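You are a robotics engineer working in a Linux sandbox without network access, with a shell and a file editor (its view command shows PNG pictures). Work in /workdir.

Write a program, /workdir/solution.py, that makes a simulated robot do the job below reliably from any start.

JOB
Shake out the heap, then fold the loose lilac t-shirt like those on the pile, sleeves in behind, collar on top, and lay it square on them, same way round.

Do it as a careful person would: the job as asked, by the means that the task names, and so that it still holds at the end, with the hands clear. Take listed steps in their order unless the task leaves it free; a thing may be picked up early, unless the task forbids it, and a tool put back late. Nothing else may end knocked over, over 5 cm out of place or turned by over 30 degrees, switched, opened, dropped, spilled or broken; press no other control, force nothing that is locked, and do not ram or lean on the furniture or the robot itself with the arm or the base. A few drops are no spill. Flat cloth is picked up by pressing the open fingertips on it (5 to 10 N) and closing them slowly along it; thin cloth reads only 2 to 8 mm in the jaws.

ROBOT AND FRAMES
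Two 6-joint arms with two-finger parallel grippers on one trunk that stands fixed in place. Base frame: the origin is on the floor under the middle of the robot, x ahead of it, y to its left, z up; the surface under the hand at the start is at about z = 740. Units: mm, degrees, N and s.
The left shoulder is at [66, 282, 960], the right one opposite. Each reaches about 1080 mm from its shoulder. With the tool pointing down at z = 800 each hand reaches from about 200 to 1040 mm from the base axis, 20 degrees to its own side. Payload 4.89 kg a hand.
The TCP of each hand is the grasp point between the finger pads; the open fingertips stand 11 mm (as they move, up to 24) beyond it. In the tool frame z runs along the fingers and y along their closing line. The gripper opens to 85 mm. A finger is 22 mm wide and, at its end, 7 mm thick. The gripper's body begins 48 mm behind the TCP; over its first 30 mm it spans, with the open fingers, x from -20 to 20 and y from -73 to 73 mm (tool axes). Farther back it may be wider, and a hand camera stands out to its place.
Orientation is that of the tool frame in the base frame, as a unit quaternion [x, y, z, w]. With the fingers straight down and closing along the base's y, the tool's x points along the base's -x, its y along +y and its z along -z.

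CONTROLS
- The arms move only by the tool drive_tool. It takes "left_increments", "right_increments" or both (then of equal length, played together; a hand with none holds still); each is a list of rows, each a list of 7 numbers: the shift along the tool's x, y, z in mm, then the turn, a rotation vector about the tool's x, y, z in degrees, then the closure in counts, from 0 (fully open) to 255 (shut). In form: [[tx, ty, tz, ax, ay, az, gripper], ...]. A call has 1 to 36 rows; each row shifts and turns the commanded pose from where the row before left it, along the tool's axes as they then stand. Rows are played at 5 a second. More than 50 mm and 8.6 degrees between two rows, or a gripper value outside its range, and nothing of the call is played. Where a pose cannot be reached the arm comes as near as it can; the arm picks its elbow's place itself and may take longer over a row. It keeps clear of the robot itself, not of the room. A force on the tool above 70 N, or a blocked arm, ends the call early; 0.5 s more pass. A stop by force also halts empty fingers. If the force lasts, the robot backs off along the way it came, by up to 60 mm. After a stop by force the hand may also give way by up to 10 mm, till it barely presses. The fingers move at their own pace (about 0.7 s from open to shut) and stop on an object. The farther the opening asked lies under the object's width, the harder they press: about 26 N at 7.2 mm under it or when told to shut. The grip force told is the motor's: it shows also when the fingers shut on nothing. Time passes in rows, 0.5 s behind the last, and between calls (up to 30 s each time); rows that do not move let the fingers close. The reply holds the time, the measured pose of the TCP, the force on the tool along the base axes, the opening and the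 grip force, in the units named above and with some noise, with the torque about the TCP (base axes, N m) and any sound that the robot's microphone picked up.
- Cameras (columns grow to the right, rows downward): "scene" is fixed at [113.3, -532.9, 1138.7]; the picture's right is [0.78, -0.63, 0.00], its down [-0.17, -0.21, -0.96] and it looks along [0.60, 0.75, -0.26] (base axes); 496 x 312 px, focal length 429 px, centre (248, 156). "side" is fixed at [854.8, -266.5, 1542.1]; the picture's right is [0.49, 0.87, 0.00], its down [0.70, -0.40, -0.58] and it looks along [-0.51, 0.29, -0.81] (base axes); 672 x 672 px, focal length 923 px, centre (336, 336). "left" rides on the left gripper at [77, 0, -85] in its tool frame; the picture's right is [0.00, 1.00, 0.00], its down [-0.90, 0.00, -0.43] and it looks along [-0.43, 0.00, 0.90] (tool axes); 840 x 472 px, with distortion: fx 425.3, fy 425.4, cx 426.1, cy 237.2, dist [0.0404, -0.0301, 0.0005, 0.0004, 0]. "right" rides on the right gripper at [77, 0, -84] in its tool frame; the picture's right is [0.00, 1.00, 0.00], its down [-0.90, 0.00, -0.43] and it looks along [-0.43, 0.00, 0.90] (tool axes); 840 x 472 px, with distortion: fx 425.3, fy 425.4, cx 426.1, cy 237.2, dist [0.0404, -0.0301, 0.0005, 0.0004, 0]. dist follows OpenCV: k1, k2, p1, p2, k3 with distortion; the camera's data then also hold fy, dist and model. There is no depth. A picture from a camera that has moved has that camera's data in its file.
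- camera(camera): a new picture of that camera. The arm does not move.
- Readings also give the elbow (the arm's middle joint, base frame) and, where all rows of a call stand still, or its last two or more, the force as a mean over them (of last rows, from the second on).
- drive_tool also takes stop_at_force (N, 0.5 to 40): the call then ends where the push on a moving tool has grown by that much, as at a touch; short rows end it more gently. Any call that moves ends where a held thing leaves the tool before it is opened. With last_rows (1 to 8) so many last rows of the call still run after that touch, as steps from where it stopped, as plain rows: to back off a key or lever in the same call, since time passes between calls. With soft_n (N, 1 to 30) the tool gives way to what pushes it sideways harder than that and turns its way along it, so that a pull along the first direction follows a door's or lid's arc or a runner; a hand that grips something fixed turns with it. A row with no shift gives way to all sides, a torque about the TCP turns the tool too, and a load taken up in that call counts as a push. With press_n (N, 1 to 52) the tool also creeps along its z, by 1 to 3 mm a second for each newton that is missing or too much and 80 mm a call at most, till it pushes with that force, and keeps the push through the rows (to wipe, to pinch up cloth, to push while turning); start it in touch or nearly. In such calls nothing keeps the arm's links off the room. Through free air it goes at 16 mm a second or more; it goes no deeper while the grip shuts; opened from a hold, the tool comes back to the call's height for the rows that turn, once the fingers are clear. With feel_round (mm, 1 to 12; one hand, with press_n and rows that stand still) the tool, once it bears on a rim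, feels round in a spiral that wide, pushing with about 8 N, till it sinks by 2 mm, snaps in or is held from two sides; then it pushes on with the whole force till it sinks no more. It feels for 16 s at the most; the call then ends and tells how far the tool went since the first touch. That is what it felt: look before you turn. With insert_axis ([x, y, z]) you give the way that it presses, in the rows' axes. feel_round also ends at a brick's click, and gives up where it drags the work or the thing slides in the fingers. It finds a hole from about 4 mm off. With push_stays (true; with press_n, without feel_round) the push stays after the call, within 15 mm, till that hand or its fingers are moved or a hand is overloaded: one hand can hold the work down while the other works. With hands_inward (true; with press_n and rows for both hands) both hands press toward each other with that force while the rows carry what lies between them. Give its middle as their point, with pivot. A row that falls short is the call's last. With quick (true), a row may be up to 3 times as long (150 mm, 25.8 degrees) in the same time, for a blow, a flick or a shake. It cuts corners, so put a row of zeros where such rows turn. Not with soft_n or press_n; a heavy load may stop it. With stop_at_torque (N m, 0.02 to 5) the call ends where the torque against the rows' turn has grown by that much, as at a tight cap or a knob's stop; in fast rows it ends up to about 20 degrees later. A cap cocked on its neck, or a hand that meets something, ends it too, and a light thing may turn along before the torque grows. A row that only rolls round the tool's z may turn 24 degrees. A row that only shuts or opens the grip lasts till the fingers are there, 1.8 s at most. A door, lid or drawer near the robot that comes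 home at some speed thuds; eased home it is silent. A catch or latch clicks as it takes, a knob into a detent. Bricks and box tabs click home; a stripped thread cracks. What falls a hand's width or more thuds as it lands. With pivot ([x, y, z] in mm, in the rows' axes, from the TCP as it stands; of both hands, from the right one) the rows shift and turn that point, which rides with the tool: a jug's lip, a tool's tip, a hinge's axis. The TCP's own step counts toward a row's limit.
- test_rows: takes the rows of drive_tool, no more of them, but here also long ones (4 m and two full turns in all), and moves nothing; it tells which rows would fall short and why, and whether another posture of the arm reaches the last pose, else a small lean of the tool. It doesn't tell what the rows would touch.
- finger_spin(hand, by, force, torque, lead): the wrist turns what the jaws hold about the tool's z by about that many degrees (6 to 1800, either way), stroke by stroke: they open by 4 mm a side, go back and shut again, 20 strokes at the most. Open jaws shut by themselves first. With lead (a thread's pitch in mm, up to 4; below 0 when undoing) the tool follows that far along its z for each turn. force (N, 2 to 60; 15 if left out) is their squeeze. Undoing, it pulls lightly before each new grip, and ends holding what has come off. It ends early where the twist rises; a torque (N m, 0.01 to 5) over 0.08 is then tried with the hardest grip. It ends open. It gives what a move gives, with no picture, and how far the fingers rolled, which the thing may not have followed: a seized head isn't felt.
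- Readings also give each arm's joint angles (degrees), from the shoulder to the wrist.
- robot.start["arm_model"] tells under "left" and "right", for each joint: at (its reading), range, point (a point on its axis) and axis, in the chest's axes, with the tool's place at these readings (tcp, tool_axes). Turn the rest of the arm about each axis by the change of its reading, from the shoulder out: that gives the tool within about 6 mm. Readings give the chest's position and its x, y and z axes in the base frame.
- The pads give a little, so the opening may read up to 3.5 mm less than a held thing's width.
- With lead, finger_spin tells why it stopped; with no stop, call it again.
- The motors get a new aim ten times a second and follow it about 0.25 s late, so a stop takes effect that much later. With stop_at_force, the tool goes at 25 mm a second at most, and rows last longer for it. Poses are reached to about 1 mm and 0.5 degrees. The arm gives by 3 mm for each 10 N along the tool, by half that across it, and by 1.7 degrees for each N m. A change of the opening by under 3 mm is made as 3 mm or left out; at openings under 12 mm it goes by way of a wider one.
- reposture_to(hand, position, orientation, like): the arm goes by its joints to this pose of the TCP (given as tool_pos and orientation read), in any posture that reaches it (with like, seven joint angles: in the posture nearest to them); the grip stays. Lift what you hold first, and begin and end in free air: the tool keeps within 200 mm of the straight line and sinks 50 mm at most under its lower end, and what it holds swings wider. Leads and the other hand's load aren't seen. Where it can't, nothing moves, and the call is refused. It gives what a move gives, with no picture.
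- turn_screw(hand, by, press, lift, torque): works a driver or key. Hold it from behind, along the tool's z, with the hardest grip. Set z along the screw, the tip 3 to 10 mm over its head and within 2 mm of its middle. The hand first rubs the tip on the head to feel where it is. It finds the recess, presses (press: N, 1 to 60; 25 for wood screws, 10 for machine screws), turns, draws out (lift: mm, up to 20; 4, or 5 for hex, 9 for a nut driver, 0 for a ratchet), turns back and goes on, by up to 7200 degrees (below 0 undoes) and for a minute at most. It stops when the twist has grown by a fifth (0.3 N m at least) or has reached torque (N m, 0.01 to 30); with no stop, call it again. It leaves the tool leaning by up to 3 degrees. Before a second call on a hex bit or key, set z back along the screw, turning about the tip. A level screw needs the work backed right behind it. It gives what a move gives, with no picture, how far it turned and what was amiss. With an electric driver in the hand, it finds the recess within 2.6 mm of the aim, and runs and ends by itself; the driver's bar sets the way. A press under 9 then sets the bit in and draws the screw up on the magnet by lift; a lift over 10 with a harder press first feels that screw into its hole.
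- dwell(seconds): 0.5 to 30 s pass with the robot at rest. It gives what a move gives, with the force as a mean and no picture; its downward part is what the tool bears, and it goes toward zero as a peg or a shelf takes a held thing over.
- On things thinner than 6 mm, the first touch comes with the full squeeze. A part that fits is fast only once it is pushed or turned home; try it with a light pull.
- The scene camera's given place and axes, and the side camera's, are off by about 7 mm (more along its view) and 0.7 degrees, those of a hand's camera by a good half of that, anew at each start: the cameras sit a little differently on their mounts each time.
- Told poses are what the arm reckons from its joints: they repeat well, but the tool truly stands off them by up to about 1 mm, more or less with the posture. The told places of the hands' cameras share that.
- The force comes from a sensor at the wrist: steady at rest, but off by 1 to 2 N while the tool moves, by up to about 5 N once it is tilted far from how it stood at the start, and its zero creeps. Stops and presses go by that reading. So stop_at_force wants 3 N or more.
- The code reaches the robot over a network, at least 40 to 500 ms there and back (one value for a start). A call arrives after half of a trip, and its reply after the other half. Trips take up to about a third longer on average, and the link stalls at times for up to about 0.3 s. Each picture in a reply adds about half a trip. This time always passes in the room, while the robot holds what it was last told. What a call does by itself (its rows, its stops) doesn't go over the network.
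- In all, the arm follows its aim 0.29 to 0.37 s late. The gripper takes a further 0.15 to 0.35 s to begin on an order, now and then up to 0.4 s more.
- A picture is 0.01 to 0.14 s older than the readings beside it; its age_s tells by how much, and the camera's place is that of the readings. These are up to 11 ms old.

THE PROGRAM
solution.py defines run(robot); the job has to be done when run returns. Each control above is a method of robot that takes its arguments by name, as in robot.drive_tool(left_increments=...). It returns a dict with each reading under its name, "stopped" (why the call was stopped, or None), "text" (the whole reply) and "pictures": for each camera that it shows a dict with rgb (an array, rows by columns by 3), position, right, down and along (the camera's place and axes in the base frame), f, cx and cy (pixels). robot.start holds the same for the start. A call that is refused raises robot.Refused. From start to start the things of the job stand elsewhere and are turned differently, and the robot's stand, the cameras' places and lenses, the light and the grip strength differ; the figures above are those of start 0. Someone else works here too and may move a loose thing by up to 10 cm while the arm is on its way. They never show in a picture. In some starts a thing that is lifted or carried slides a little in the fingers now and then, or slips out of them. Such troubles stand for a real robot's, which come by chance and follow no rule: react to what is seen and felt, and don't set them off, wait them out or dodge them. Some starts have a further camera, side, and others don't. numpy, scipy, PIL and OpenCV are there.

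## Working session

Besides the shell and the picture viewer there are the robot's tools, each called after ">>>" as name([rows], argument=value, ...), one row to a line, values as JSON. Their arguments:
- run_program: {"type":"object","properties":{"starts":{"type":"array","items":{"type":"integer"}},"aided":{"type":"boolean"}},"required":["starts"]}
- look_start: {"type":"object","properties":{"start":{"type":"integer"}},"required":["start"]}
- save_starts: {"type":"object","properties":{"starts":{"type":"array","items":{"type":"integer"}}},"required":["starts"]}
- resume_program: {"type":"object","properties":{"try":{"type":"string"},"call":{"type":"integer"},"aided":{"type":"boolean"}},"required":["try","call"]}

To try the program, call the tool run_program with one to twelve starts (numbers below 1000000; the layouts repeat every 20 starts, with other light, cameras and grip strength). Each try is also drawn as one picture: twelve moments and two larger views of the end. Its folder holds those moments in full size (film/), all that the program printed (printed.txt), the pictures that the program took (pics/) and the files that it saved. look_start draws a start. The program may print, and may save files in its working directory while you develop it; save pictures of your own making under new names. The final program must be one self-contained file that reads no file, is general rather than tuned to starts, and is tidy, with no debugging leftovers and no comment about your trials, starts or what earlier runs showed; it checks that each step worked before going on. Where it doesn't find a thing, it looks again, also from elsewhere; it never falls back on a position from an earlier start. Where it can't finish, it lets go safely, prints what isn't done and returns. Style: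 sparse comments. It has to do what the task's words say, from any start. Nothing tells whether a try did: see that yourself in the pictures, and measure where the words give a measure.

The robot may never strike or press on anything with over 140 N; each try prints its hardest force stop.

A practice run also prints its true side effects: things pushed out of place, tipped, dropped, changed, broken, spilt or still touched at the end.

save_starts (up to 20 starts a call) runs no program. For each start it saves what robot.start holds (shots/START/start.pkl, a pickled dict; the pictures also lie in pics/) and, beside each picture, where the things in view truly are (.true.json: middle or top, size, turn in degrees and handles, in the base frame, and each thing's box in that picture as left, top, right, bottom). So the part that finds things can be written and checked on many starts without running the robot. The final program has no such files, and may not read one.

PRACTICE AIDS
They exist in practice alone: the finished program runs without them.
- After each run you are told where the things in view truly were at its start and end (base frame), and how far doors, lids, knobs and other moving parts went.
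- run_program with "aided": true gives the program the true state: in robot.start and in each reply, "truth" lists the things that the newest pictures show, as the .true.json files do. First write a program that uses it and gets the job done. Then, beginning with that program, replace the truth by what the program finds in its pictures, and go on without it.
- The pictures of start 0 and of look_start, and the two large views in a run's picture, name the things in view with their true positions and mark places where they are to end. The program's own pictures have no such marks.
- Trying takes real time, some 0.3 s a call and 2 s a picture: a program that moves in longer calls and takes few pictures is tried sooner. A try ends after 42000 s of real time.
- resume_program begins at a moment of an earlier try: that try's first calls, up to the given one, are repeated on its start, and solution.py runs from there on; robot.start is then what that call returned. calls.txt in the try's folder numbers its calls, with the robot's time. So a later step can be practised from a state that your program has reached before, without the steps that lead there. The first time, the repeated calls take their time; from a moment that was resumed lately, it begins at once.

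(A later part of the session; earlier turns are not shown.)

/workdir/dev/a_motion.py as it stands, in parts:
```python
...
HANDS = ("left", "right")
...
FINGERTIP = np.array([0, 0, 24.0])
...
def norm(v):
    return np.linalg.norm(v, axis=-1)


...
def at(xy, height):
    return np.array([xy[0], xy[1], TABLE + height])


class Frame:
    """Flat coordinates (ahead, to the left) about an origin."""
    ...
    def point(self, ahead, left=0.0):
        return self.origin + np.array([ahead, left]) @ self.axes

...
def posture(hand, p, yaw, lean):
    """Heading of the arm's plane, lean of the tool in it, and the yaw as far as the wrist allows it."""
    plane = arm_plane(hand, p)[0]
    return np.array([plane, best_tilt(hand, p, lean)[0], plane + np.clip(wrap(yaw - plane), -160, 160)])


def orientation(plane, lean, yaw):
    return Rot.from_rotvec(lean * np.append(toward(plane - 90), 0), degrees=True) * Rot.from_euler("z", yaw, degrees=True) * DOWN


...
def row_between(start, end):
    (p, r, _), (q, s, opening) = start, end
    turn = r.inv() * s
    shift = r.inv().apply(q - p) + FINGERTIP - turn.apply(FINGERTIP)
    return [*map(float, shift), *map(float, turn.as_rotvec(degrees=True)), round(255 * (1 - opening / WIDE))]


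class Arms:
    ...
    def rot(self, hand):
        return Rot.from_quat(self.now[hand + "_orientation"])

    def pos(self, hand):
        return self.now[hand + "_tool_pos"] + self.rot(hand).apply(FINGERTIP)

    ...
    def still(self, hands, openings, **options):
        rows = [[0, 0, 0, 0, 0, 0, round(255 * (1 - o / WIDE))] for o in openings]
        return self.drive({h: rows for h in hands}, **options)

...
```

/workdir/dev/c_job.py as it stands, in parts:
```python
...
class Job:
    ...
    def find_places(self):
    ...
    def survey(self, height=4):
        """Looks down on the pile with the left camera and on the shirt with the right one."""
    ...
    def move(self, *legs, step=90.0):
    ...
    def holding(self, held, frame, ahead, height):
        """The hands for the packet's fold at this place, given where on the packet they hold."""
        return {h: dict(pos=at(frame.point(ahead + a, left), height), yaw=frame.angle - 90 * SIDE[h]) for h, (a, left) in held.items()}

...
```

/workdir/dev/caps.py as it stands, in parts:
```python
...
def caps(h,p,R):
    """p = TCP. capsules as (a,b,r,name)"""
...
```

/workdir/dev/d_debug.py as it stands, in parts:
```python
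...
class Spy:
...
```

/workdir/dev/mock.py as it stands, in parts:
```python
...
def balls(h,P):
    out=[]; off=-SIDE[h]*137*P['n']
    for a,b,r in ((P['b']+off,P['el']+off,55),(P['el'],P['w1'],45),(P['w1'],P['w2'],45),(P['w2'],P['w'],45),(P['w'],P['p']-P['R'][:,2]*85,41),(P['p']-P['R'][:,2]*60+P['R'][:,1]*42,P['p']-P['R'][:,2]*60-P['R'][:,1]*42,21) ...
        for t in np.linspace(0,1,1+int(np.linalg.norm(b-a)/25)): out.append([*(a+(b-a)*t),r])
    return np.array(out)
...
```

>>> run_program(starts=[2,7,16,18,15,3,4,13,14,19,0,12], aided=true)

```text
start 2: the program ran to its end; ended at 26 s after 16 calls; force stops 0; side effects: none; picture: runs/016_start2/film.png
truly, at the start (base frame, mm): lilac t-shirt middle [566.0, 57.0, 784.0], its own corners (two of the hem, then the upper outer ends) [[660.0, 65.0, 744.0], [556.0, 39.0, 742.0], [647.0, 183.0, 752.0], [635.0, -2.0, 741.0]], the middle of its top edge [457.0, 89.0, 745.0], 12% lying open; folded lilac t-shirt middle [636.0, 452.0, 769.0], turned -76.0 degrees; folded lilac t-shirt middle [648.0, 464.0, 749.0], turned -79.0 degrees
truly, at the end (base frame, mm): lilac t-shirt middle [565.0, 57.0, 782.0], its own corners (two of the hem, then the upper outer ends) [[660.0, 65.0, 744.0], [556.0, 39.0, 742.0], [645.0, 185.0, 752.0], [635.0, -2.0, 741.0]], the middle of its top edge [457.0, 89.0, 745.0], 12% lying open
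6 t4 r19 survey | truth [[660, 65, 744], [556, 39, 742], [647, 183, 752], [635, -2, 741]] neck [457.0, 89.0, 745.0] open 0.12 top 884.0
   go dt 1.00 calls 1 left 0 ([824.0, 40.0, 1170.0], 22) ([824.0, -157.0, 1174.0], 15)
   go dt 3.90 calls 1 left 0 ([408.0, 510.0, 1173.0], 0) ([447.0, 317.0, 1175.0], 78)
11 t15 r55 hanging {l:[26. 98.] r:[ 26. -98.]} 369 136 330 [10. 2.] | l [ 408. 510. 1173.] gap 0.0 grip 21 F [0.4 0. 0.4] r [ 447. 317. 1175.] gap 0.0 grip 21 F [3.3 2.6 4.3]
   go dt 2.80 calls 1 left 0 ([649.0, 563.0, 947.0], 0) ([690.0, 369.0, 948.0], 78)
12 t18 r139 scene
   go dt 2.30 calls 1 left 0 ([457.0, 521.0, 797.0], 0) ([498.0, 328.0, 795.0], 25)
13 t20 r325 landed | l [457. 521. 797.] gap 0.0 grip 21 F [0.5 0.4 0.2] r [498. 328. 795.] gap 0.0 grip 20 F [0.3 0.4 2. ]
   go dt 3.90 calls 1 left 0 ([493.0, 457.0, 1210.0], 0) ([491.0, -199.0, 1210.0], 0)
16 t26 r342 inspect [[ -0.4 -6.3] [-15.3 -2.3]] 0.146 [0.00592 0.00714 0.00458 0.00287 0.00457 0.00633] [454.6 419.9] 11.9 352 279 | truth [[660, 65, 744], [556, 39, 742], [645, 185, 752], [635, -2, 741]] neck [457.0, 89.0, 745.0] open 0.12 top 871.0 corners [[457.0, 129.0, 750.0], [509.0, -25.0, 797.0], [657.0, -13.0, 743.0], [630.0, 204.0, 747.0]] centre [565.0, 57.0, 782.0]
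16 t26 r342 scene
None

start 7: the program ran to its end; ended at 34 s after 17 calls; force stops 0; side effects: none; picture: runs/016_start7/film.png
truly, at the start (base frame, mm): lilac t-shirt middle [566.0, 57.0, 784.0], its own corners (two of the hem, then the upper outer ends) [[660.0, 65.0, 744.0], [556.0, 39.0, 742.0], [647.0, 183.0, 752.0], [635.0, -2.0, 741.0]], the middle of its top edge [457.0, 89.0, 745.0], 12% lying open; folded lilac t-shirt middle [581.0, 535.0, 769.0], turned -88.0 degrees; folded lilac t-shirt middle [597.0, 542.0, 749.0], turned -90.0 degrees
truly, at the end (base frame, mm): lilac t-shirt middle [566.0, 57.0, 784.0], its own corners (two of the hem, then the upper outer ends) [[660.0, 65.0, 744.0], [556.0, 39.0, 742.0], [646.0, 183.0, 752.0], [635.0, -2.0, 741.0]], the middle of its top edge [457.0, 89.0, 745.0], 12% lying open
6 t6 r26 survey | truth [[660, 65, 744], [556, 39, 742], [647, 183, 752], [635, -2, 741]] neck [457.0, 89.0, 745.0] open 0.12 top 884.0
   go dt 1.00 calls 1 left 0 ([835.0, 41.0, 1176.0], 24) ([834.0, -157.0, 1174.0], 16)
   go dt 6.90 calls 2 left 0 ([368.0, 629.0, 1175.0], 0) ([373.0, 434.0, 1177.0], 78)
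12 t20 r70 hanging {l:[26. 98.] r:[ 26. -98.]} 369 136 330 [2. 4.] | l [ 368. 629. 1175.] gap 0.0 grip 22 F [ 0.8 -0.3 -0.4] r [ 373. 434. 1177.] gap 0.0 grip 23 F [ 3.5 -4. 0. ]
   go dt 3.70 calls 1 left 0 ([614.0, 637.0, 947.0], 0) ([620.0, 440.0, 947.0], 78)
13 t24 r196 scene
   go dt 2.60 calls 1 left 0 ([419.0, 631.0, 796.0], 0) ([424.0, 436.0, 795.0], 25)
14 t27 r344 landed | l [419. 631. 796.] gap 0.0 grip 23 F [ 1.1 -0.2 0.2] r [424. 436. 795.] gap 0.0 grip 22 F [ 0.8 -1.5 -0.5]
   go dt 4.00 calls 1 left 0 ([437.0, 538.0, 1209.0], 0) ([439.0, -199.0, 1212.0], 0)
17 t33 r359 inspect [[ -0.2 -4.5] [-16.5 -3.7]] 0.15 [0.00416 0.0049 0.00356 0.00272 0.00379 0.00619] [398.4 532.4] 1.51 351 276 | truth [[660, 65, 744], [556, 39, 742], [646, 183, 752], [635, -2, 741]] neck [457.0, 89.0, 745.0] open 0.12 top 882.0 corners [[457.0, 129.0, 750.0], [503.0, -18.0, 801.0], [657.0, -13.0, 743.0], [632.0, 203.0, 747.0]] centre [566.0, 57.0, 784.0]
17 t33 r359 scene
None

start 16: the program ran to its end; ended at 28 s after 17 calls; force stops 0; side effects: none; picture: runs/016_start16/film.png
truly, at the start (base frame, mm): lilac t-shirt middle [666.0, 57.0, 784.0], its own corners (two of the hem, then the upper outer ends) [[760.0, 65.0, 744.0], [656.0, 39.0, 742.0], [747.0, 183.0, 752.0], [735.0, -2.0, 741.0]], the middle of its top edge [557.0, 89.0, 745.0], 12% lying open; folded lilac t-shirt middle [711.0, 471.0, 769.0], turned -82.0 degrees; folded lilac t-shirt middle [725.0, 486.0, 749.0], turned -84.0 degrees
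truly, at the end (base frame, mm): lilac t-shirt middle [666.0, 57.0, 783.0], its own corners (two of the hem, then the upper outer ends) [[760.0, 65.0, 744.0], [656.0, 39.0, 742.0], [745.0, 184.0, 752.0], [735.0, -2.0, 741.0]], the middle of its top edge [557.0, 89.0, 745.0], 12% lying open
6 t5 r24 survey | truth [[760, 65, 744], [656, 39, 742], [747, 183, 752], [735, -2, 741]] neck [557.0, 89.0, 745.0] open 0.12 top 884.0
   go dt 1.00 calls 1 left 0 ([942.0, 41.0, 1173.0], 43) ([940.0, -157.0, 1173.0], 34)
   go dt 4.90 calls 2 left 0 ([430.0, 537.0, 1176.0], 0) ([451.0, 339.0, 1177.0], 78)
12 t17 r61 hanging {l:[26. 98.] r:[ 26. -98.]} 369 200 330 [2. 6.] | l [ 430. 537. 1176.] gap 0.0 grip 22 F [ 0.3 -0.1 -0.3] r [ 451. 339. 1177.] gap 0.0 grip 15 F [0. 0.1 0.6]
   go dt 2.60 calls 1 left 0 ([733.0, 574.0, 945.0], 0) ([759.0, 378.0, 947.0], 78)
13 t20 r111 scene
   go dt 2.40 calls 1 left 0 ([541.0, 547.0, 796.0], 0) ([564.0, 353.0, 796.0], 25)
14 t22 r307 landed | l [541. 547. 796.] gap 0.0 grip 22 F [0.3 0.2 0.4] r [564. 353. 796.] gap 0.0 grip 15 F [0. 0.7 0.8]
   go dt 3.90 calls 1 left 0 ([571.0, 471.0, 1209.0], 0) ([571.0, -198.0, 1211.0], 0)
17 t28 r325 inspect [[ 0.3 -5.5] [-15.7 -2.7]] 0.141 [0.00366 0.00552 0.00562 0.00299 0.00373 0.00627] [529.4 448.1] 7.01 353 279 | truth [[760, 65, 744], [656, 39, 742], [745, 184, 752], [735, -2, 741]] neck [557.0, 89.0, 745.0] open 0.12 top 868.0 corners [[557.0, 129.0, 750.0], [602.0, -19.0, 798.0], [757.0, -13.0, 743.0], [730.0, 204.0, 747.0]] centre [666.0, 57.0, 783.0]
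17 t28 r325 scene
None

start 18: the program ran to its end; ended at 32 s after 16 calls; force stops 0; side effects: none; picture: runs/016_start18/film.png
truly, at the start (base frame, mm): lilac t-shirt middle [566.0, 57.0, 784.0], its own corners (two of the hem, then the upper outer ends) [[660.0, 65.0, 744.0], [556.0, 39.0, 742.0], [647.0, 183.0, 752.0], [635.0, -2.0, 741.0]], the middle of its top edge [457.0, 89.0, 745.0], 12% lying open; folded lilac t-shirt middle [638.0, 449.0, 769.0], turned -82.0 degrees; folded lilac t-shirt middle [652.0, 463.0, 749.0], turned -84.0 degrees
truly, at the end (base frame, mm): lilac t-shirt middle [564.0, 57.0, 782.0], its own corners (two of the hem, then the upper outer ends) [[660.0, 65.0, 744.0], [556.0, 39.0, 742.0], [645.0, 185.0, 752.0], [635.0, -2.0, 741.0]], the middle of its top edge [457.0, 89.0, 745.0], 12% lying open
6 t6 r24 survey | truth [[660, 65, 744], [556, 39, 742], [647, 183, 752], [635, -2, 741]] neck [457.0, 89.0, 745.0] open 0.12 top 884.0
   go dt 1.40 calls 1 left 0 ([835.0, 38.0, 1172.0], 24) ([835.0, -158.0, 1175.0], 16)
   go dt 4.30 calls 1 left 0 ([433.0, 523.0, 1175.0], 0) ([456.0, 327.0, 1175.0], 78)
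11 t20 r65 hanging {l:[26. 98.] r:[ 26. -98.]} 369 120 330 [0. 4.] | l [ 433. 523. 1175.] gap 0.0 grip 24 F [ 0.2 -0.7 0.3] r [ 456. 327. 1175.] gap 0.0 grip 24 F [ 9. 0.7 -3.7]
   go dt 3.70 calls 1 left 0 ([662.0, 553.0, 948.0], 0) ([687.0, 360.0, 947.0], 78)
12 t23 r157 scene
   go dt 2.70 calls 1 left 0 ([468.0, 528.0, 796.0], 0) ([492.0, 334.0, 797.0], 25)
13 t26 r372 landed | l [468. 528. 796.] gap 0.0 grip 24 F [ 0.6 -0.1 0.4] r [492. 334. 797.] gap 0.0 grip 24 F [ 3.2 -0.1 -1. ]
   go dt 3.50 calls 1 left 0 ([497.0, 450.0, 1211.0], 0) ([498.0, -198.0, 1212.0], 0)
16 t32 r391 inspect [[ -1.4 -4.6] [-14.2 -5. ]] 0.156 [0.00508 0.00747 0.00443 0.00343 0.00477 0.00604] [458.3 427.9] 7.4 349 277 | truth [[660, 65, 744], [556, 39, 742], [645, 185, 752], [635, -2, 741]] neck [457.0, 89.0, 745.0] open 0.12 top 869.0 corners [[457.0, 129.0, 750.0], [472.0, 3.0, 825.0], [657.0, -13.0, 743.0], [629.0, 204.0, 747.0]] centre [564.0, 57.0, 782.0]
16 t32 r391 scene
None

start 15: the program ran to its end; ended at 31 s after 16 calls; force stops 0; side effects: none; picture: runs/016_start15/film.png
truly, at the start (base frame, mm): lilac t-shirt middle [566.0, 57.0, 784.0], its own corners (two of the hem, then the upper outer ends) [[660.0, 65.0, 744.0], [556.0, 39.0, 742.0], [647.0, 183.0, 752.0], [635.0, -2.0, 741.0]], the middle of its top edge [457.0, 89.0, 745.0], 12% lying open; folded lilac t-shirt middle [557.0, 509.0, 769.0], turned -87.0 degrees; folded lilac t-shirt middle [573.0, 516.0, 749.0], turned -90.0 degrees
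truly, at the end (base frame, mm): lilac t-shirt middle [566.0, 57.0, 783.0], its own corners (two of the hem, then the upper outer ends) [[660.0, 65.0, 744.0], [556.0, 39.0, 742.0], [646.0, 184.0, 751.0], [635.0, -2.0, 741.0]], the middle of its top edge [457.0, 89.0, 745.0], 12% lying open
6 t6 r27 survey | truth [[660, 65, 744], [556, 39, 742], [647, 183, 752], [635, -2, 741]] neck [457.0, 89.0, 745.0] open 0.12 top 884.0
   go dt 1.10 calls 1 left 0 ([830.0, 39.0, 1175.0], 23) ([830.0, -157.0, 1173.0], 15)
   go dt 4.30 calls 1 left 0 ([475.0, 604.0, 1177.0], 0) ([482.0, 407.0, 1175.0], 78)
11 t18 r63 hanging {l:[26. 98.] r:[ 26. -98.]} 369 84 252 [2. 8.] | l [ 475. 604. 1177.] gap 0.0 grip 21 F [ 0.2 -0.6 -0.2] r [ 482. 407. 1175.] gap 0.0 grip 20 F [ 0.6 -3.9 0. ]
   go dt 3.40 calls 1 left 0 ([591.0, 606.0, 948.0], 0) ([598.0, 412.0, 947.0], 78)
12 t22 r127 scene
   go dt 2.50 calls 1 left 0 ([394.0, 600.0, 797.0], 0) ([401.0, 403.0, 797.0], 25)
13 t24 r330 landed | l [394. 600. 797.] gap 0.0 grip 22 F [0.5 0.5 0.1] r [401. 403. 797.] gap 0.0 grip 19 F [ 0.1 -0.5 0.3]
   go dt 4.30 calls 1 left 0 ([416.0, 508.0, 1210.0], 0) ([416.0, -201.0, 1208.0], 0)
16 t31 r345 inspect [[ 0.2 -5.2] [-16.7 -3.3]] 0.149 [0.00439 0.00662 0.00511 0.00317 0.0048 0.00738] [374.1 500.5] 2.29 355 278 | truth [[660, 65, 744], [556, 39, 742], [646, 184, 751], [635, -2, 741]] neck [457.0, 89.0, 745.0] open 0.12 top 875.0 corners [[457.0, 129.0, 750.0], [502.0, -19.0, 798.0], [657.0, -13.0, 743.0], [631.0, 203.0, 747.0]] centre [566.0, 57.0, 783.0]
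16 t31 r345 scene
None

start 3: the program ran to its end; ended at 25 s after 16 calls; force stops 0; side effects: none; picture: runs/016_start3/film.png
truly, at the start (base frame, mm): lilac t-shirt middle [500.0, 52.0, 784.0], its own corners (two of the hem, then the upper outer ends) [[406.0, 44.0, 744.0], [510.0, 71.0, 742.0], [419.0, -73.0, 752.0], [431.0, 112.0, 741.0]], the middle of its top edge [609.0, 21.0, 745.0], 12% lying open; folded lilac t-shirt middle [579.0, 478.0, 769.0], turned -111.0 degrees; folded lilac t-shirt middle [592.0, 486.0, 749.0], turned -113.0 degrees
truly, at the end (base frame, mm): lilac t-shirt middle [500.0, 52.0, 784.0], its own corners (two of the hem, then the upper outer ends) [[406.0, 44.0, 744.0], [510.0, 71.0, 742.0], [419.0, -73.0, 752.0], [431.0, 112.0, 741.0]], the middle of its top edge [609.0, 21.0, 745.0], 12% lying open
6 t5 r20 survey | truth [[406, 44, 744], [510, 71, 742], [419, -73, 752], [431, 112, 741]] neck [609.0, 21.0, 745.0] open 0.12 top 884.0
   go dt 0.90 calls 1 left 0 ([788.0, 42.0, 1174.0], 17) ([786.0, -158.0, 1175.0], 9)
   go dt 3.20 calls 1 left 0 ([857.0, 468.0, 1176.0], 13) ([788.0, 285.0, 1174.0], 57)
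11 t15 r53 hanging {l:[26. 98.] r:[ 26. -98.]} 369 0 0 [0. 0.] | l [ 857. 468. 1176.] gap 0.0 grip 22 F [ 0.2 0. -0.2] r [ 788. 285. 1174.] gap 0.0 grip 24 F [-0.1 -0.9 -1.8]
   go dt 2.70 calls 1 left 0 ([652.0, 545.0, 947.0], 0) ([583.0, 363.0, 947.0], 57)
12 t18 r62 scene
   go dt 2.30 calls 1 left 0 ([470.0, 616.0, 796.0], 0) ([399.0, 431.0, 796.0], 25)
13 t20 r69 landed | l [470. 616. 796.] gap 0.0 grip 22 F [ 0.6 0.2 -0.1] r [399. 431. 796.] gap 0.0 grip 24 F [ 0.1 -1. -0.7]
   go dt 3.10 calls 1 left 0 ([443.0, 470.0, 1211.0], 0) ([446.0, -200.0, 1210.0], 0)
16 t25 r85 inspect [[ 0.8 -1.7] [-17.6 -5.4]] 0.14 [0.00428 0.00809 0.00454 0.00334 0.00541 0.00449] [409.5 533.6] -20.8 359 279 | truth [[406, 44, 744], [510, 71, 742], [419, -73, 752], [431, 112, 741]] neck [609.0, 21.0, 745.0] open 0.12 top 884.0 corners [[409.0, 123.0, 743.0], [434.0, -93.0, 747.0], [609.0, -19.0, 750.0], [563.0, 128.0, 802.0]] centre [500.0, 52.0, 784.0]
16 t25 r85 scene
None

start 4: the program ran to its end; ended at 27 s after 16 calls; force stops 0; side effects: none; picture: runs/016_start4/film.png
truly, at the start (base frame, mm): lilac t-shirt middle [500.0, 53.0, 784.0], its own corners (two of the hem, then the upper outer ends) [[406.0, 45.0, 744.0], [510.0, 71.0, 742.0], [419.0, -73.0, 752.0], [431.0, 112.0, 741.0]], the middle of its top edge [609.0, 21.0, 745.0], 12% lying open; folded lilac t-shirt middle [520.0, 510.0, 769.0], turned -90.0 degrees; folded lilac t-shirt middle [537.0, 514.0, 749.0], turned -92.0 degrees
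truly, at the end (base frame, mm): lilac t-shirt middle [499.0, 53.0, 783.0], its own corners (two of the hem, then the upper outer ends) [[406.0, 45.0, 743.0], [510.0, 71.0, 742.0], [420.0, -73.0, 752.0], [431.0, 112.0, 741.0]], the middle of its top edge [609.0, 21.0, 745.0], 12% lying open
6 t6 r23 survey | truth [[406, 45, 744], [510, 71, 742], [419, -73, 752], [431, 112, 741]] neck [609.0, 21.0, 745.0] open 0.12 top 884.0
   go dt 1.00 calls 1 left 0 ([782.0, 39.0, 1175.0], 16) ([781.0, -157.0, 1173.0], 8)
   go dt 3.60 calls 1 left 0 ([736.0, 611.0, 1174.0], 0) ([734.0, 415.0, 1173.0], 78)
11 t17 r57 hanging {l:[26. 98.] r:[ 26. -98.]} 369 36 0 [14. 4.] | l [ 736. 611. 1174.] gap 0.0 grip 27 F [-0.1 0.4 0.4] r [ 734. 415. 1173.] gap 0.0 grip 26 F [0.4 5.8 2.7]
   go dt 2.70 calls 1 left 0 ([552.0, 611.0, 947.0], 0) ([552.0, 416.0, 947.0], 78)
12 t20 r136 scene
   go dt 2.40 calls 1 left 0 ([357.0, 614.0, 797.0], 0) ([356.0, 418.0, 795.0], 25)
13 t22 r344 landed | l [357. 614. 797.] gap 0.0 grip 27 F [ 0.1 -0.6 0.2] r [356. 418. 795.] gap 0.0 grip 27 F [-0.5 1.5 0.5]
   go dt 3.30 calls 1 left 0 ([375.0, 515.0, 1210.0], 0) ([373.0, -200.0, 1210.0], 0)
16 t27 r362 inspect [[ -0.4 -3.7] [-17. -4.6]] 0.149 [0.00478 0.00642 0.00514 0.00401 0.00411 0.00748] [335.3 515.7] -0.415 348 274 | truth [[406, 45, 743], [510, 71, 742], [420, -73, 752], [431, 112, 741]] neck [609.0, 21.0, 745.0] open 0.12 top 883.0 corners [[409.0, 124.0, 743.0], [435.0, -93.0, 747.0], [609.0, -19.0, 750.0], [563.0, 128.0, 799.0]] centre [499.0, 53.0, 783.0]
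16 t27 r362 scene
None

start 13: the program ran to its end; ended at 29 s after 16 calls; force stops 0; side effects: none; picture: runs/016_start13/film.png
truly, at the start (base frame, mm): lilac t-shirt middle [500.0, 52.0, 784.0], its own corners (two of the hem, then the upper outer ends) [[406.0, 44.0, 744.0], [510.0, 71.0, 742.0], [419.0, -73.0, 752.0], [431.0, 112.0, 741.0]], the middle of its top edge [609.0, 21.0, 745.0], 12% lying open; folded lilac t-shirt middle [513.0, 499.0, 769.0], turned -90.0 degrees; folded lilac t-shirt middle [530.0, 503.0, 749.0], turned -92.0 degrees
truly, at the end (base frame, mm): lilac t-shirt middle [499.0, 53.0, 783.0], its own corners (two of the hem, then the upper outer ends) [[406.0, 45.0, 743.0], [510.0, 71.0, 742.0], [420.0, -74.0, 751.0], [431.0, 112.0, 741.0]], the middle of its top edge [609.0, 21.0, 745.0], 12% lying open
6 t6 r25 survey | truth [[406, 44, 744], [510, 71, 742], [419, -73, 752], [431, 112, 741]] neck [609.0, 21.0, 745.0] open 0.12 top 884.0
   go dt 1.10 calls 1 left 0 ([783.0, 41.0, 1174.0], 16) ([781.0, -156.0, 1174.0], 7)
   go dt 3.60 calls 1 left 0 ([749.0, 601.0, 1176.0], 0) ([750.0, 404.0, 1174.0], 78)
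11 t18 r64 hanging {l:[26. 98.] r:[ 26. -98.]} 369 24 0 [6. 0.] | l [ 749. 601. 1176.] gap 0.0 grip 19 F [-0.4 0.2 -1.2] r [ 750. 404. 1174.] gap 0.0 grip 22 F [ 0.1 -4.2 0.4]
   go dt 2.90 calls 1 left 0 ([553.0, 599.0, 948.0], 0) ([554.0, 403.0, 946.0], 78)
12 t21 r150 scene
   go dt 2.50 calls 1 left 0 ([360.0, 598.0, 797.0], 0) ([358.0, 404.0, 796.0], 25)
13 t24 r367 landed | l [360. 598. 797.] gap 0.0 grip 18 F [-0.4 -0.6 -0.8] r [358. 404. 796.] gap 0.0 grip 22 F [ 0. -0.8 0.1]
   go dt 3.30 calls 1 left 0 ([377.0, 501.0, 1210.0], 0) ([377.0, -200.0, 1210.0], 0)
16 t29 r385 inspect [[ 1. -4. ] [-18.4 -4. ]] 0.144 [0.00425 0.00685 0.00419 0.00352 0.00509 0.00542] [335. 502.] 0 353 276 | truth [[406, 45, 743], [510, 71, 742], [420, -74, 751], [431, 112, 741]] neck [609.0, 21.0, 745.0] open 0.12 top 882.0 corners [[409.0, 123.0, 743.0], [435.0, -93.0, 747.0], [609.0, -19.0, 750.0], [563.0, 128.0, 799.0]] centre [499.0, 53.0, 783.0]
16 t29 r385 scene
None

start 14: the program ran to its end; ended at 25 s after 16 calls; force stops 0; side effects: none; picture: runs/016_start14/film.png
truly, at the start (base frame, mm): lilac t-shirt middle [500.0, 52.0, 784.0], its own corners (two of the hem, then the upper outer ends) [[406.0, 44.0, 744.0], [510.0, 71.0, 742.0], [419.0, -73.0, 752.0], [431.0, 112.0, 741.0]], the middle of its top edge [609.0, 21.0, 745.0], 12% lying open; folded lilac t-shirt middle [564.0, 515.0, 769.0], turned -106.0 degrees; folded lilac t-shirt middle [578.0, 522.0, 749.0], turned -109.0 degrees
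truly, at the end (base frame, mm): lilac t-shirt middle [500.0, 53.0, 784.0], its own corners (two of the hem, then the upper outer ends) [[406.0, 44.0, 744.0], [510.0, 71.0, 742.0], [420.0, -73.0, 752.0], [431.0, 112.0, 741.0]], the middle of its top edge [609.0, 21.0, 745.0], 12% lying open
6 t4 r22 survey | truth [[406, 44, 744], [510, 71, 742], [419, -73, 752], [431, 112, 741]] neck [609.0, 21.0, 745.0] open 0.12 top 884.0
   go dt 1.80 calls 1 left 0 ([780.0, 40.0, 1170.0], 15) ([780.0, -156.0, 1173.0], 7)
   go dt 3.40 calls 1 left 0 ([844.0, 537.0, 1176.0], 12) ([790.0, 349.0, 1177.0], 76)
11 t15 r53 hanging {l:[26. 98.] r:[ 26. -98.]} 369 0 0 [0. 0.] | l [ 844. 537. 1176.] gap 0.0 grip 17 F [-0.5 0.8 0.2] r [ 790. 349. 1177.] gap 0.0 grip 17 F [-0.1 0.7 -0.1]
   go dt 2.80 calls 1 left 0 ([635.0, 599.0, 947.0], 0) ([577.0, 411.0, 947.0], 76)
12 t17 r109 scene
   go dt 2.30 calls 1 left 0 ([446.0, 655.0, 796.0], 0) ([392.0, 466.0, 797.0], 25)
13 t20 r299 landed | l [446. 655. 796.] gap 0.0 grip 17 F [ 0.1 -0.4 0.4] r [392. 466. 797.] gap 0.0 grip 17 F [-0.1 -0.2 -0.5]
   go dt 3.10 calls 1 left 0 ([429.0, 518.0, 1210.0], 0) ([431.0, -200.0, 1209.0], 0)
16 t25 r316 inspect [[ -0.3 0.7] [-16. -7.7]] 0.138 [0.00411 0.00599 0.00316 0.00438 0.00491 0.00496] [393.3 567.6] -16.4 359 280 | truth [[406, 44, 744], [510, 71, 742], [420, -73, 752], [431, 112, 741]] neck [609.0, 21.0, 745.0] open 0.12 top 884.0 corners [[409.0, 123.0, 743.0], [434.0, -93.0, 747.0], [609.0, -19.0, 750.0], [563.0, 128.0, 801.0]] centre [500.0, 53.0, 784.0]
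16 t25 r316 scene
None

start 19: the program ran to its end; ended at 25 s after 16 calls; force stops 0; side effects: none; picture: runs/016_start19/film.png
truly, at the start (base frame, mm): lilac t-shirt middle [566.0, 57.0, 784.0], its own corners (two of the hem, then the upper outer ends) [[660.0, 65.0, 744.0], [556.0, 39.0, 742.0], [647.0, 183.0, 752.0], [635.0, -2.0, 741.0]], the middle of its top edge [457.0, 89.0, 745.0], 12% lying open; folded lilac t-shirt middle [544.0, 487.0, 769.0], turned -101.0 degrees; folded lilac t-shirt middle [559.0, 489.0, 749.0], turned -103.0 degrees
truly, at the end (base frame, mm): lilac t-shirt middle [566.0, 57.0, 784.0], its own corners (two of the hem, then the upper outer ends) [[660.0, 65.0, 744.0], [556.0, 39.0, 742.0], [647.0, 183.0, 752.0], [635.0, -2.0, 741.0]], the middle of its top edge [457.0, 89.0, 745.0], 12% lying open
6 t4 r18 survey | truth [[660, 65, 744], [556, 39, 742], [647, 183, 752], [635, -2, 741]] neck [457.0, 89.0, 745.0] open 0.12 top 884.0
   go dt 0.90 calls 1 left 0 ([835.0, 38.0, 1176.0], 24) ([836.0, -156.0, 1174.0], 16)
   go dt 3.30 calls 1 left 0 ([815.0, 535.0, 1175.0], 7) ([777.0, 343.0, 1175.0], 71)
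11 t15 r54 hanging {l:[26. 98.] r:[ 26. -98.]} 369 0 0 [10. 4.] | l [ 815. 535. 1175.] gap 0.0 grip 31 F [-0.2 0.5 0.1] r [ 777. 343. 1175.] gap 0.0 grip 32 F [ 1.3 0.6 -2. ]
   go dt 2.80 calls 1 left 0 ([599.0, 578.0, 947.0], 0) ([560.0, 384.0, 947.0], 71)
12 t18 r64 scene
   go dt 2.30 calls 1 left 0 ([407.0, 615.0, 796.0], 0) ([370.0, 422.0, 797.0], 25)
13 t20 r73 landed | l [407. 615. 796.] gap 0.0 grip 31 F [-0.2 0. 0.5] r [370. 422. 797.] gap 0.0 grip 32 F [ 0. 0.1 -0.7]
   go dt 3.30 calls 1 left 0 ([400.0, 489.0, 1210.0], 0) ([403.0, -200.0, 1209.0], 0)
16 t25 r90 inspect [[ 0.1 -3. ] [-18.1 -6.2]] 0.132 [0.00393 0.00509 0.00375 0.00333 0.00479 0.00508] [365.6 523.1] -11.1 351 275 | truth [[660, 65, 744], [556, 39, 742], [647, 183, 752], [635, -2, 741]] neck [457.0, 89.0, 745.0] open 0.12 top 884.0 corners [[457.0, 129.0, 750.0], [503.0, -18.0, 801.0], [657.0, -13.0, 743.0], [632.0, 203.0, 747.0]] centre [566.0, 57.0, 784.0]
16 t25 r90 scene
None

start 0: the program ran to its end; ended at 29 s after 19 calls; force stops 0; side effects: none; picture: runs/016_start0/film.png
truly, at the start (base frame, mm): lilac t-shirt middle [500.0, 52.0, 784.0], its own corners (two of the hem, then the upper outer ends) [[406.0, 44.0, 744.0], [510.0, 71.0, 742.0], [419.0, -73.0, 752.0], [431.0, 112.0, 741.0]], the middle of its top edge [609.0, 21.0, 745.0], 12% lying open; folded lilac t-shirt middle [497.0, 445.0, 769.0], turned -93.0 degrees; folded lilac t-shirt middle [513.0, 444.0, 749.0], turned -96.0 degrees
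truly, at the end (base frame, mm): lilac t-shirt middle [500.0, 52.0, 784.0], its own corners (two of the hem, then the upper outer ends) [[406.0, 44.0, 744.0], [510.0, 71.0, 742.0], [419.0, -73.0, 752.0], [431.0, 112.0, 741.0]], the middle of its top edge [609.0, 21.0, 745.0], 12% lying open
6 t4 r20 survey | truth [[406, 44, 744], [510, 71, 742], [419, -73, 752], [431, 112, 741]] neck [609.0, 21.0, 745.0] open 0.12 top 884.0
   go dt 1.10 calls 1 left 0 ([779.0, 38.0, 1174.0], 16) ([779.0, -158.0, 1173.0], 7)
   go dt 3.40 calls 1 left 0 ([763.0, 528.0, 1176.0], 0) ([750.0, 332.0, 1173.0], 60)
11 t13 r50 hanging {l:[26. 98.] r:[ 26. -98.]} 369 0 0 [0. 0.] | l [ 763. 528. 1176.] gap 0.0 grip 14 F [ 1.1 0.5 -0.1] r [ 750. 332. 1173.] gap 0.0 grip 21 F [-0.3 0.7 -0.3]
   go dt 3.20 calls 1 left 0 ([542.0, 542.0, 948.0], 0) ([530.0, 347.0, 948.0], 60)
12 t16 r61 scene
   go dt 2.70 calls 1 left 0 ([348.0, 554.0, 797.0], 0) ([334.0, 359.0, 796.0], 25)
13 t19 r70 landed | l [348. 554. 797.] gap 0.0 grip 14 F [ 0.8 0.1 -0.7] r [334. 359. 796.] gap 0.0 grip 21 F [-0.3 0.7 0.7]
   TEXT 15 left hand out of reach, approached as far as the arm can: row 3 (row 3: the arm would meet the other arm; short by 6.0 mm and 0.0 degrees)
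   TEXT 15 right hand out of reach, approached as far as the arm can: row 3 (row 3: the arm would meet the other arm; short by 20.0 mm and 0.0 degrees)
   go dt 2.10 calls 1 left 2 ([348.0, 554.0, 864.0], 0) ([335.0, 359.0, 851.0], 25)
   STOP 16 stopped in row 1 (left hand): the arm was blocked (arm near the other arm); the commanded pose is now the measured one
   TEXT 16 left hand out of reach, approached as far as the arm can: row 1 (row 1: the arm would meet the other arm; short by 4.0 mm and 0.0 degrees)
   go dt 0.80 calls 1 left 2 ([348.0, 554.0, 864.0], 0) ([335.0, 359.0, 851.0], 25)
   go dt 5.40 calls 2 left 0 ([358.0, 447.0, 1207.0], 0) ([358.0, -200.0, 1209.0], 0)
19 t29 r97 inspect [[ 1.2 -3.8] [-16.8 -4.6]] 0.146 [0.0047 0.00563 0.00375 0.00326 0.00766 0.0078] [315.7 458.7] -3.81 357 281 | truth [[406, 44, 744], [510, 71, 742], [419, -73, 752], [431, 112, 741]] neck [609.0, 21.0, 745.0] open 0.12 top 884.0 corners [[409.0, 123.0, 743.0], [434.0, -93.0, 747.0], [609.0, -19.0, 750.0], [563.0, 128.0, 802.0]] centre [500.0, 52.0, 784.0]
19 t29 r97 scene
None

start 12: the program ran to its end; ended at 28 s after 16 calls; force stops 0; side effects: none; picture: runs/016_start12/film.png
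truly, at the start (base frame, mm): lilac t-shirt middle [566.0, 57.0, 784.0], its own corners (two of the hem, then the upper outer ends) [[660.0, 65.0, 744.0], [556.0, 39.0, 742.0], [647.0, 183.0, 752.0], [635.0, -2.0, 741.0]], the middle of its top edge [457.0, 89.0, 745.0], 12% lying open; folded lilac t-shirt middle [652.0, 387.0, 769.0], turned -89.0 degrees; folded lilac t-shirt middle [669.0, 392.0, 749.0], turned -92.0 degrees
truly, at the end (base frame, mm): lilac t-shirt middle [565.0, 57.0, 782.0], its own corners (two of the hem, then the upper outer ends) [[660.0, 65.0, 744.0], [556.0, 39.0, 742.0], [646.0, 184.0, 752.0], [635.0, -2.0, 741.0]], the middle of its top edge [457.0, 89.0, 745.0], 12% lying open
6 t6 r26 survey | truth [[660, 65, 744], [556, 39, 742], [647, 183, 752], [635, -2, 741]] neck [457.0, 89.0, 745.0] open 0.12 top 884.0
   go dt 1.10 calls 1 left 0 ([830.0, 38.0, 1175.0], 24) ([829.0, -158.0, 1176.0], 15)
   go dt 3.30 calls 1 left 0 ([862.0, 490.0, 1175.0], 14) ([860.0, 293.0, 1175.0], 78)
11 t17 r58 hanging {l:[26. 98.] r:[ 26. -98.]} 369 44 0 [0. 0.] | l [ 862. 490. 1175.] gap 0.0 grip 24 F [ 0. -0.1 -0.8] r [ 860. 293. 1175.] gap 0.0 grip 25 F [-2.2 -0.1 10.9]
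   go dt 3.00 calls 1 left 0 ([686.0, 488.0, 947.0], 0) ([687.0, 292.0, 947.0], 78)
12 t20 r113 scene
   go dt 2.50 calls 1 left 0 ([490.0, 489.0, 797.0], 0) ([492.0, 292.0, 795.0], 25)
13 t22 r308 landed | l [490. 489. 797.] gap 0.0 grip 24 F [ 0. 0.6 -0.6] r [492. 292. 795.] gap 0.0 grip 25 F [0.3 0. 3.7]
   go dt 4.00 calls 1 left 0 ([510.0, 392.0, 1209.0], 0) ([507.0, -202.0, 1209.0], 0)
16 t28 r326 inspect [[ -1. -3.5] [-16.4 -3.5]] 0.159 [0.00472 0.00676 0.00513 0.00406 0.00632 0.00691] [467. 391.] 0 353 277 | truth [[660, 65, 744], [556, 39, 742], [646, 184, 752], [635, -2, 741]] neck [457.0, 89.0, 745.0] open 0.12 top 874.0 corners [[457.0, 129.0, 750.0], [507.0, -24.0, 797.0], [657.0, -13.0, 743.0], [631.0, 203.0, 747.0]] centre [565.0, 57.0, 782.0]
16 t28 r326 scene
None
```

```bash
cd /workdir; for s in 16 7 2 13; do echo $s $(cut -d' ' -f2,4 runs/016_start$s/calls.txt | tr '\n' ';'); done; cd dev; cat > r3.py <<'E'
import sys; exec(open('a_motion.py').read())
import mock, caps
def pose(h,p,yaw,lean):
    r=orientation(*posture(h,p,yaw,lean)); return p-r.apply(FINGERTIP),r.as_matrix()
def table(L,R,k=4):
    (A,na),(B,nb)=caps.balls(caps.caps('left',*L)),caps.balls(caps.caps('right',*R)); na,nb=np.array(na),np.array(nb)
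    d=np.linalg.norm(A[:,None,:3]-B[None,:,:3],axis=2)-A[:,3:]-B[:,3]
    return sorted((round(d[na==a][:,nb==b].min()),str(a),str(b)) for a in set(na) for b in set(nb))[:k]
if __name__=='__main__':
  for nm,l,r,ang,lean in (('0 blocked',(348,554,124),(335,359,111),-4,25),('0 landed',(348,554,57),(334,359,56),-4,25),('0 +35',(348,554,92),(334,359,91),-4,25),('13 ok',(360,598,170),(358,404,170),0,25),('13 low',(360,598,57),(358,404,56),0,25),('4 ok',(357,614,170),(356,418,170),0,25),('14 ok',(446,655,170),(392,466,170),-16,25),('19 ok',(407,615,170),(370,422,170),-11,25),('old blocked',(332,617,342),(316,353,342),-3.5,0),('7 swing',(368,629,435),(373,434,437),2,78),('5 old',(333,513,56),(354,272,56),5,0)):
    print(nm,table(pose('left',at(l,l[2]),ang-90,0),pose('right',at(r,r[2]),ang+90,lean),6))
E
python3 r3.py
```

```text
16 2.5 drive_tool;2.6 camera;2.8 camera;5.1 drive_tool;5.2 camera;5.5 camera;7.9 drive_tool;11.0 drive_tool;12.0 drive_tool;15.9 drive_tool;16.9 drive_tool;17.0 camera;19.5 drive_tool;21.9 drive_tool;23.6 drive_tool;27.5 drive_tool;27.6 camera;
7 2.6 drive_tool;2.8 camera;3.2 camera;5.5 drive_tool;5.6 camera;6.0 camera;9.6 drive_tool;12.4 drive_tool;13.4 drive_tool;18.3 drive_tool;20.3 drive_tool;20.5 camera;24.0 drive_tool;26.6 drive_tool;29.2 drive_tool;33.2 drive_tool;33.4 camera;
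2 2.4 drive_tool;2.5 camera;2.8 camera;3.9 drive_tool;4.0 camera;4.2 camera;7.6 drive_tool;10.4 drive_tool;11.4 drive_tool;15.3 drive_tool;15.4 camera;18.1 drive_tool;20.4 drive_tool;22.1 drive_tool;26.0 drive_tool;26.1 camera;
13 2.7 drive_tool;2.9 camera;3.4 camera;5.8 drive_tool;6.1 camera;6.6 camera;10.3 drive_tool;13.5 drive_tool;14.6 drive_tool;18.2 drive_tool;18.5 camera;21.1 drive_tool;23.6 drive_tool;25.4 drive_tool;28.7 drive_tool;28.9 camera;
0 blocked [(23, 'sh', 'knuckle'), (30, 'sh', 'body'), (31, 'sh', 'w3'), (46, 'upper', 'knuckle'), (51, 'sh', 'cam'), (55, 'upper', 'w2')]
0 landed [(21, 'sh', 'w3'), (25, 'sh', 'body'), (36, 'sh', 'w2'), (47, 'upper', 'w2'), (47, 'upper', 'w3'), (52, 'sh', 'w1')]
0 +35 [(26, 'sh', 'body'), (26, 'sh', 'w3'), (32, 'sh', 'knuckle'), (49, 'sh', 'cam'), (51, 'upper', 'w2'), (52, 'upper', 'w3')]
13 ok [(43, 'sh', 'knuckle'), (51, 'upper', 'w2'), (52, 'upper', 'w1'), (63, 'upper', 'knuckle'), (64, 'sh', 'body'), (74, 'sh', 'w3')]
13 low [(26, 'sh', 'w2'), (29, 'sh', 'w1'), (34, 'sh', 'w3'), (42, 'sh', 'body'), (44, 'upper', 'w2'), (47, 'upper', 'w3')]
4 ok [(42, 'upper', 'w1'), (42, 'upper', 'w2'), (43, 'sh', 'knuckle'), (62, 'sh', 'body'), (62, 'upper', 'knuckle'), (69, 'upper', 'w3')]
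14 ok [(47, 'upper', 'w2'), (49, 'upper', 'w1'), (84, 'sh', 'w2'), (85, 'upper', 'w3'), (92, 'sh', 'w1'), (100, 'sh', 'cam')]
19 ok [(53, 'upper', 'w1'), (53, 'upper', 'w2'), (77, 'sh', 'knuckle'), (78, 'sh', 'cam'), (79, 'upper', 'w3'), (87, 'sh', 'w2')]
old blocked [(69, 'elbow', 'w2'), (71, 'upper', 'w2'), (79, 'upper', 'knuckle'), (82, 'upper', 'w1'), (83, 'elbow', 'w1'), (107, 'sh', 'finger')]
7 swing [(54, 'upper', 'w2'), (55, 'upper', 'w3'), (57, 'upper', 'w1'), (81, 'upper', 'body'), (98, 'elbow', 'w3'), (105, 'elbow', 'w2')]
5 old [(82, 'sh', 'knuckle'), (86, 'sh', 'body'), (86, 'sh', 'w3'), (101, 'sh', 'w2'), (103, 'sh', 'w1'), (106, 'upper', 'w2')]
```

```bash
cd /workdir/dev; grep -n "test_rows" t*.py | head -5; cat > t7.py <<'E'

def run(robot):
    import re
    job = Job(Spy(robot)); a = job.arms
    job.find_places(); job.survey()
    size = 369
    held = {'left': np.array([26., 98]), 'right': np.array([26., -98])}
    goal = Frame(job.pile.frame.point((job.pile.length - size) / 2 + 6), job.pile.frame.angle)
    print('goal', goal.origin.round(), round(goal.angle))
    job.move(job.holding(held, goal, 200, 420))
    a.still(HANDS, [60])
    for lean in (0, 12, 18, 25, 33, 42):
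        out = []
        for height in (56, 100):
            poses = {h: [(a.pos(h), a.rot(h), 60)] for h in HANDS}
            way = [(190, 210), (120, 150), (70, height + 20)] + [(x, height) for x in range(30, -61, -6)]
            for x, z in way:
                for h, w in job.holding(held, goal, x, z).items():
                    poses[h].append((w['pos'], orientation(*posture(h, w['pos'], w['yaw'], lean * (h == 'right'))), 60))
            rows = {h + '_increments': [row_between(p, q) for p, q in zip(poses[h], poses[h][1:])] for h in HANDS}
            text = robot.test_rows(**rows)['text']
            bad = sorted((int(m.group(1)), m.group(2)[:22]) for m in re.finditer(r'row (\d+): ([^;.\n]*)', text))
            out.append((way[bad[0][0] - 1][0], bad[0][1]) if bad else 'ok')
            if lean == 0 and height == 56: print(text[:400])
        print('lean', lean, out)
E
cat a_motion.py b_vision.py c_job.py d_debug.py t7.py > ../solution.py; sed -i "s/    if words\[0\] in ('survey', 'trail'.*/    if False:/" ../solution.py; python3 -m py_compile ../solution.py
```

```text
(no output)
```

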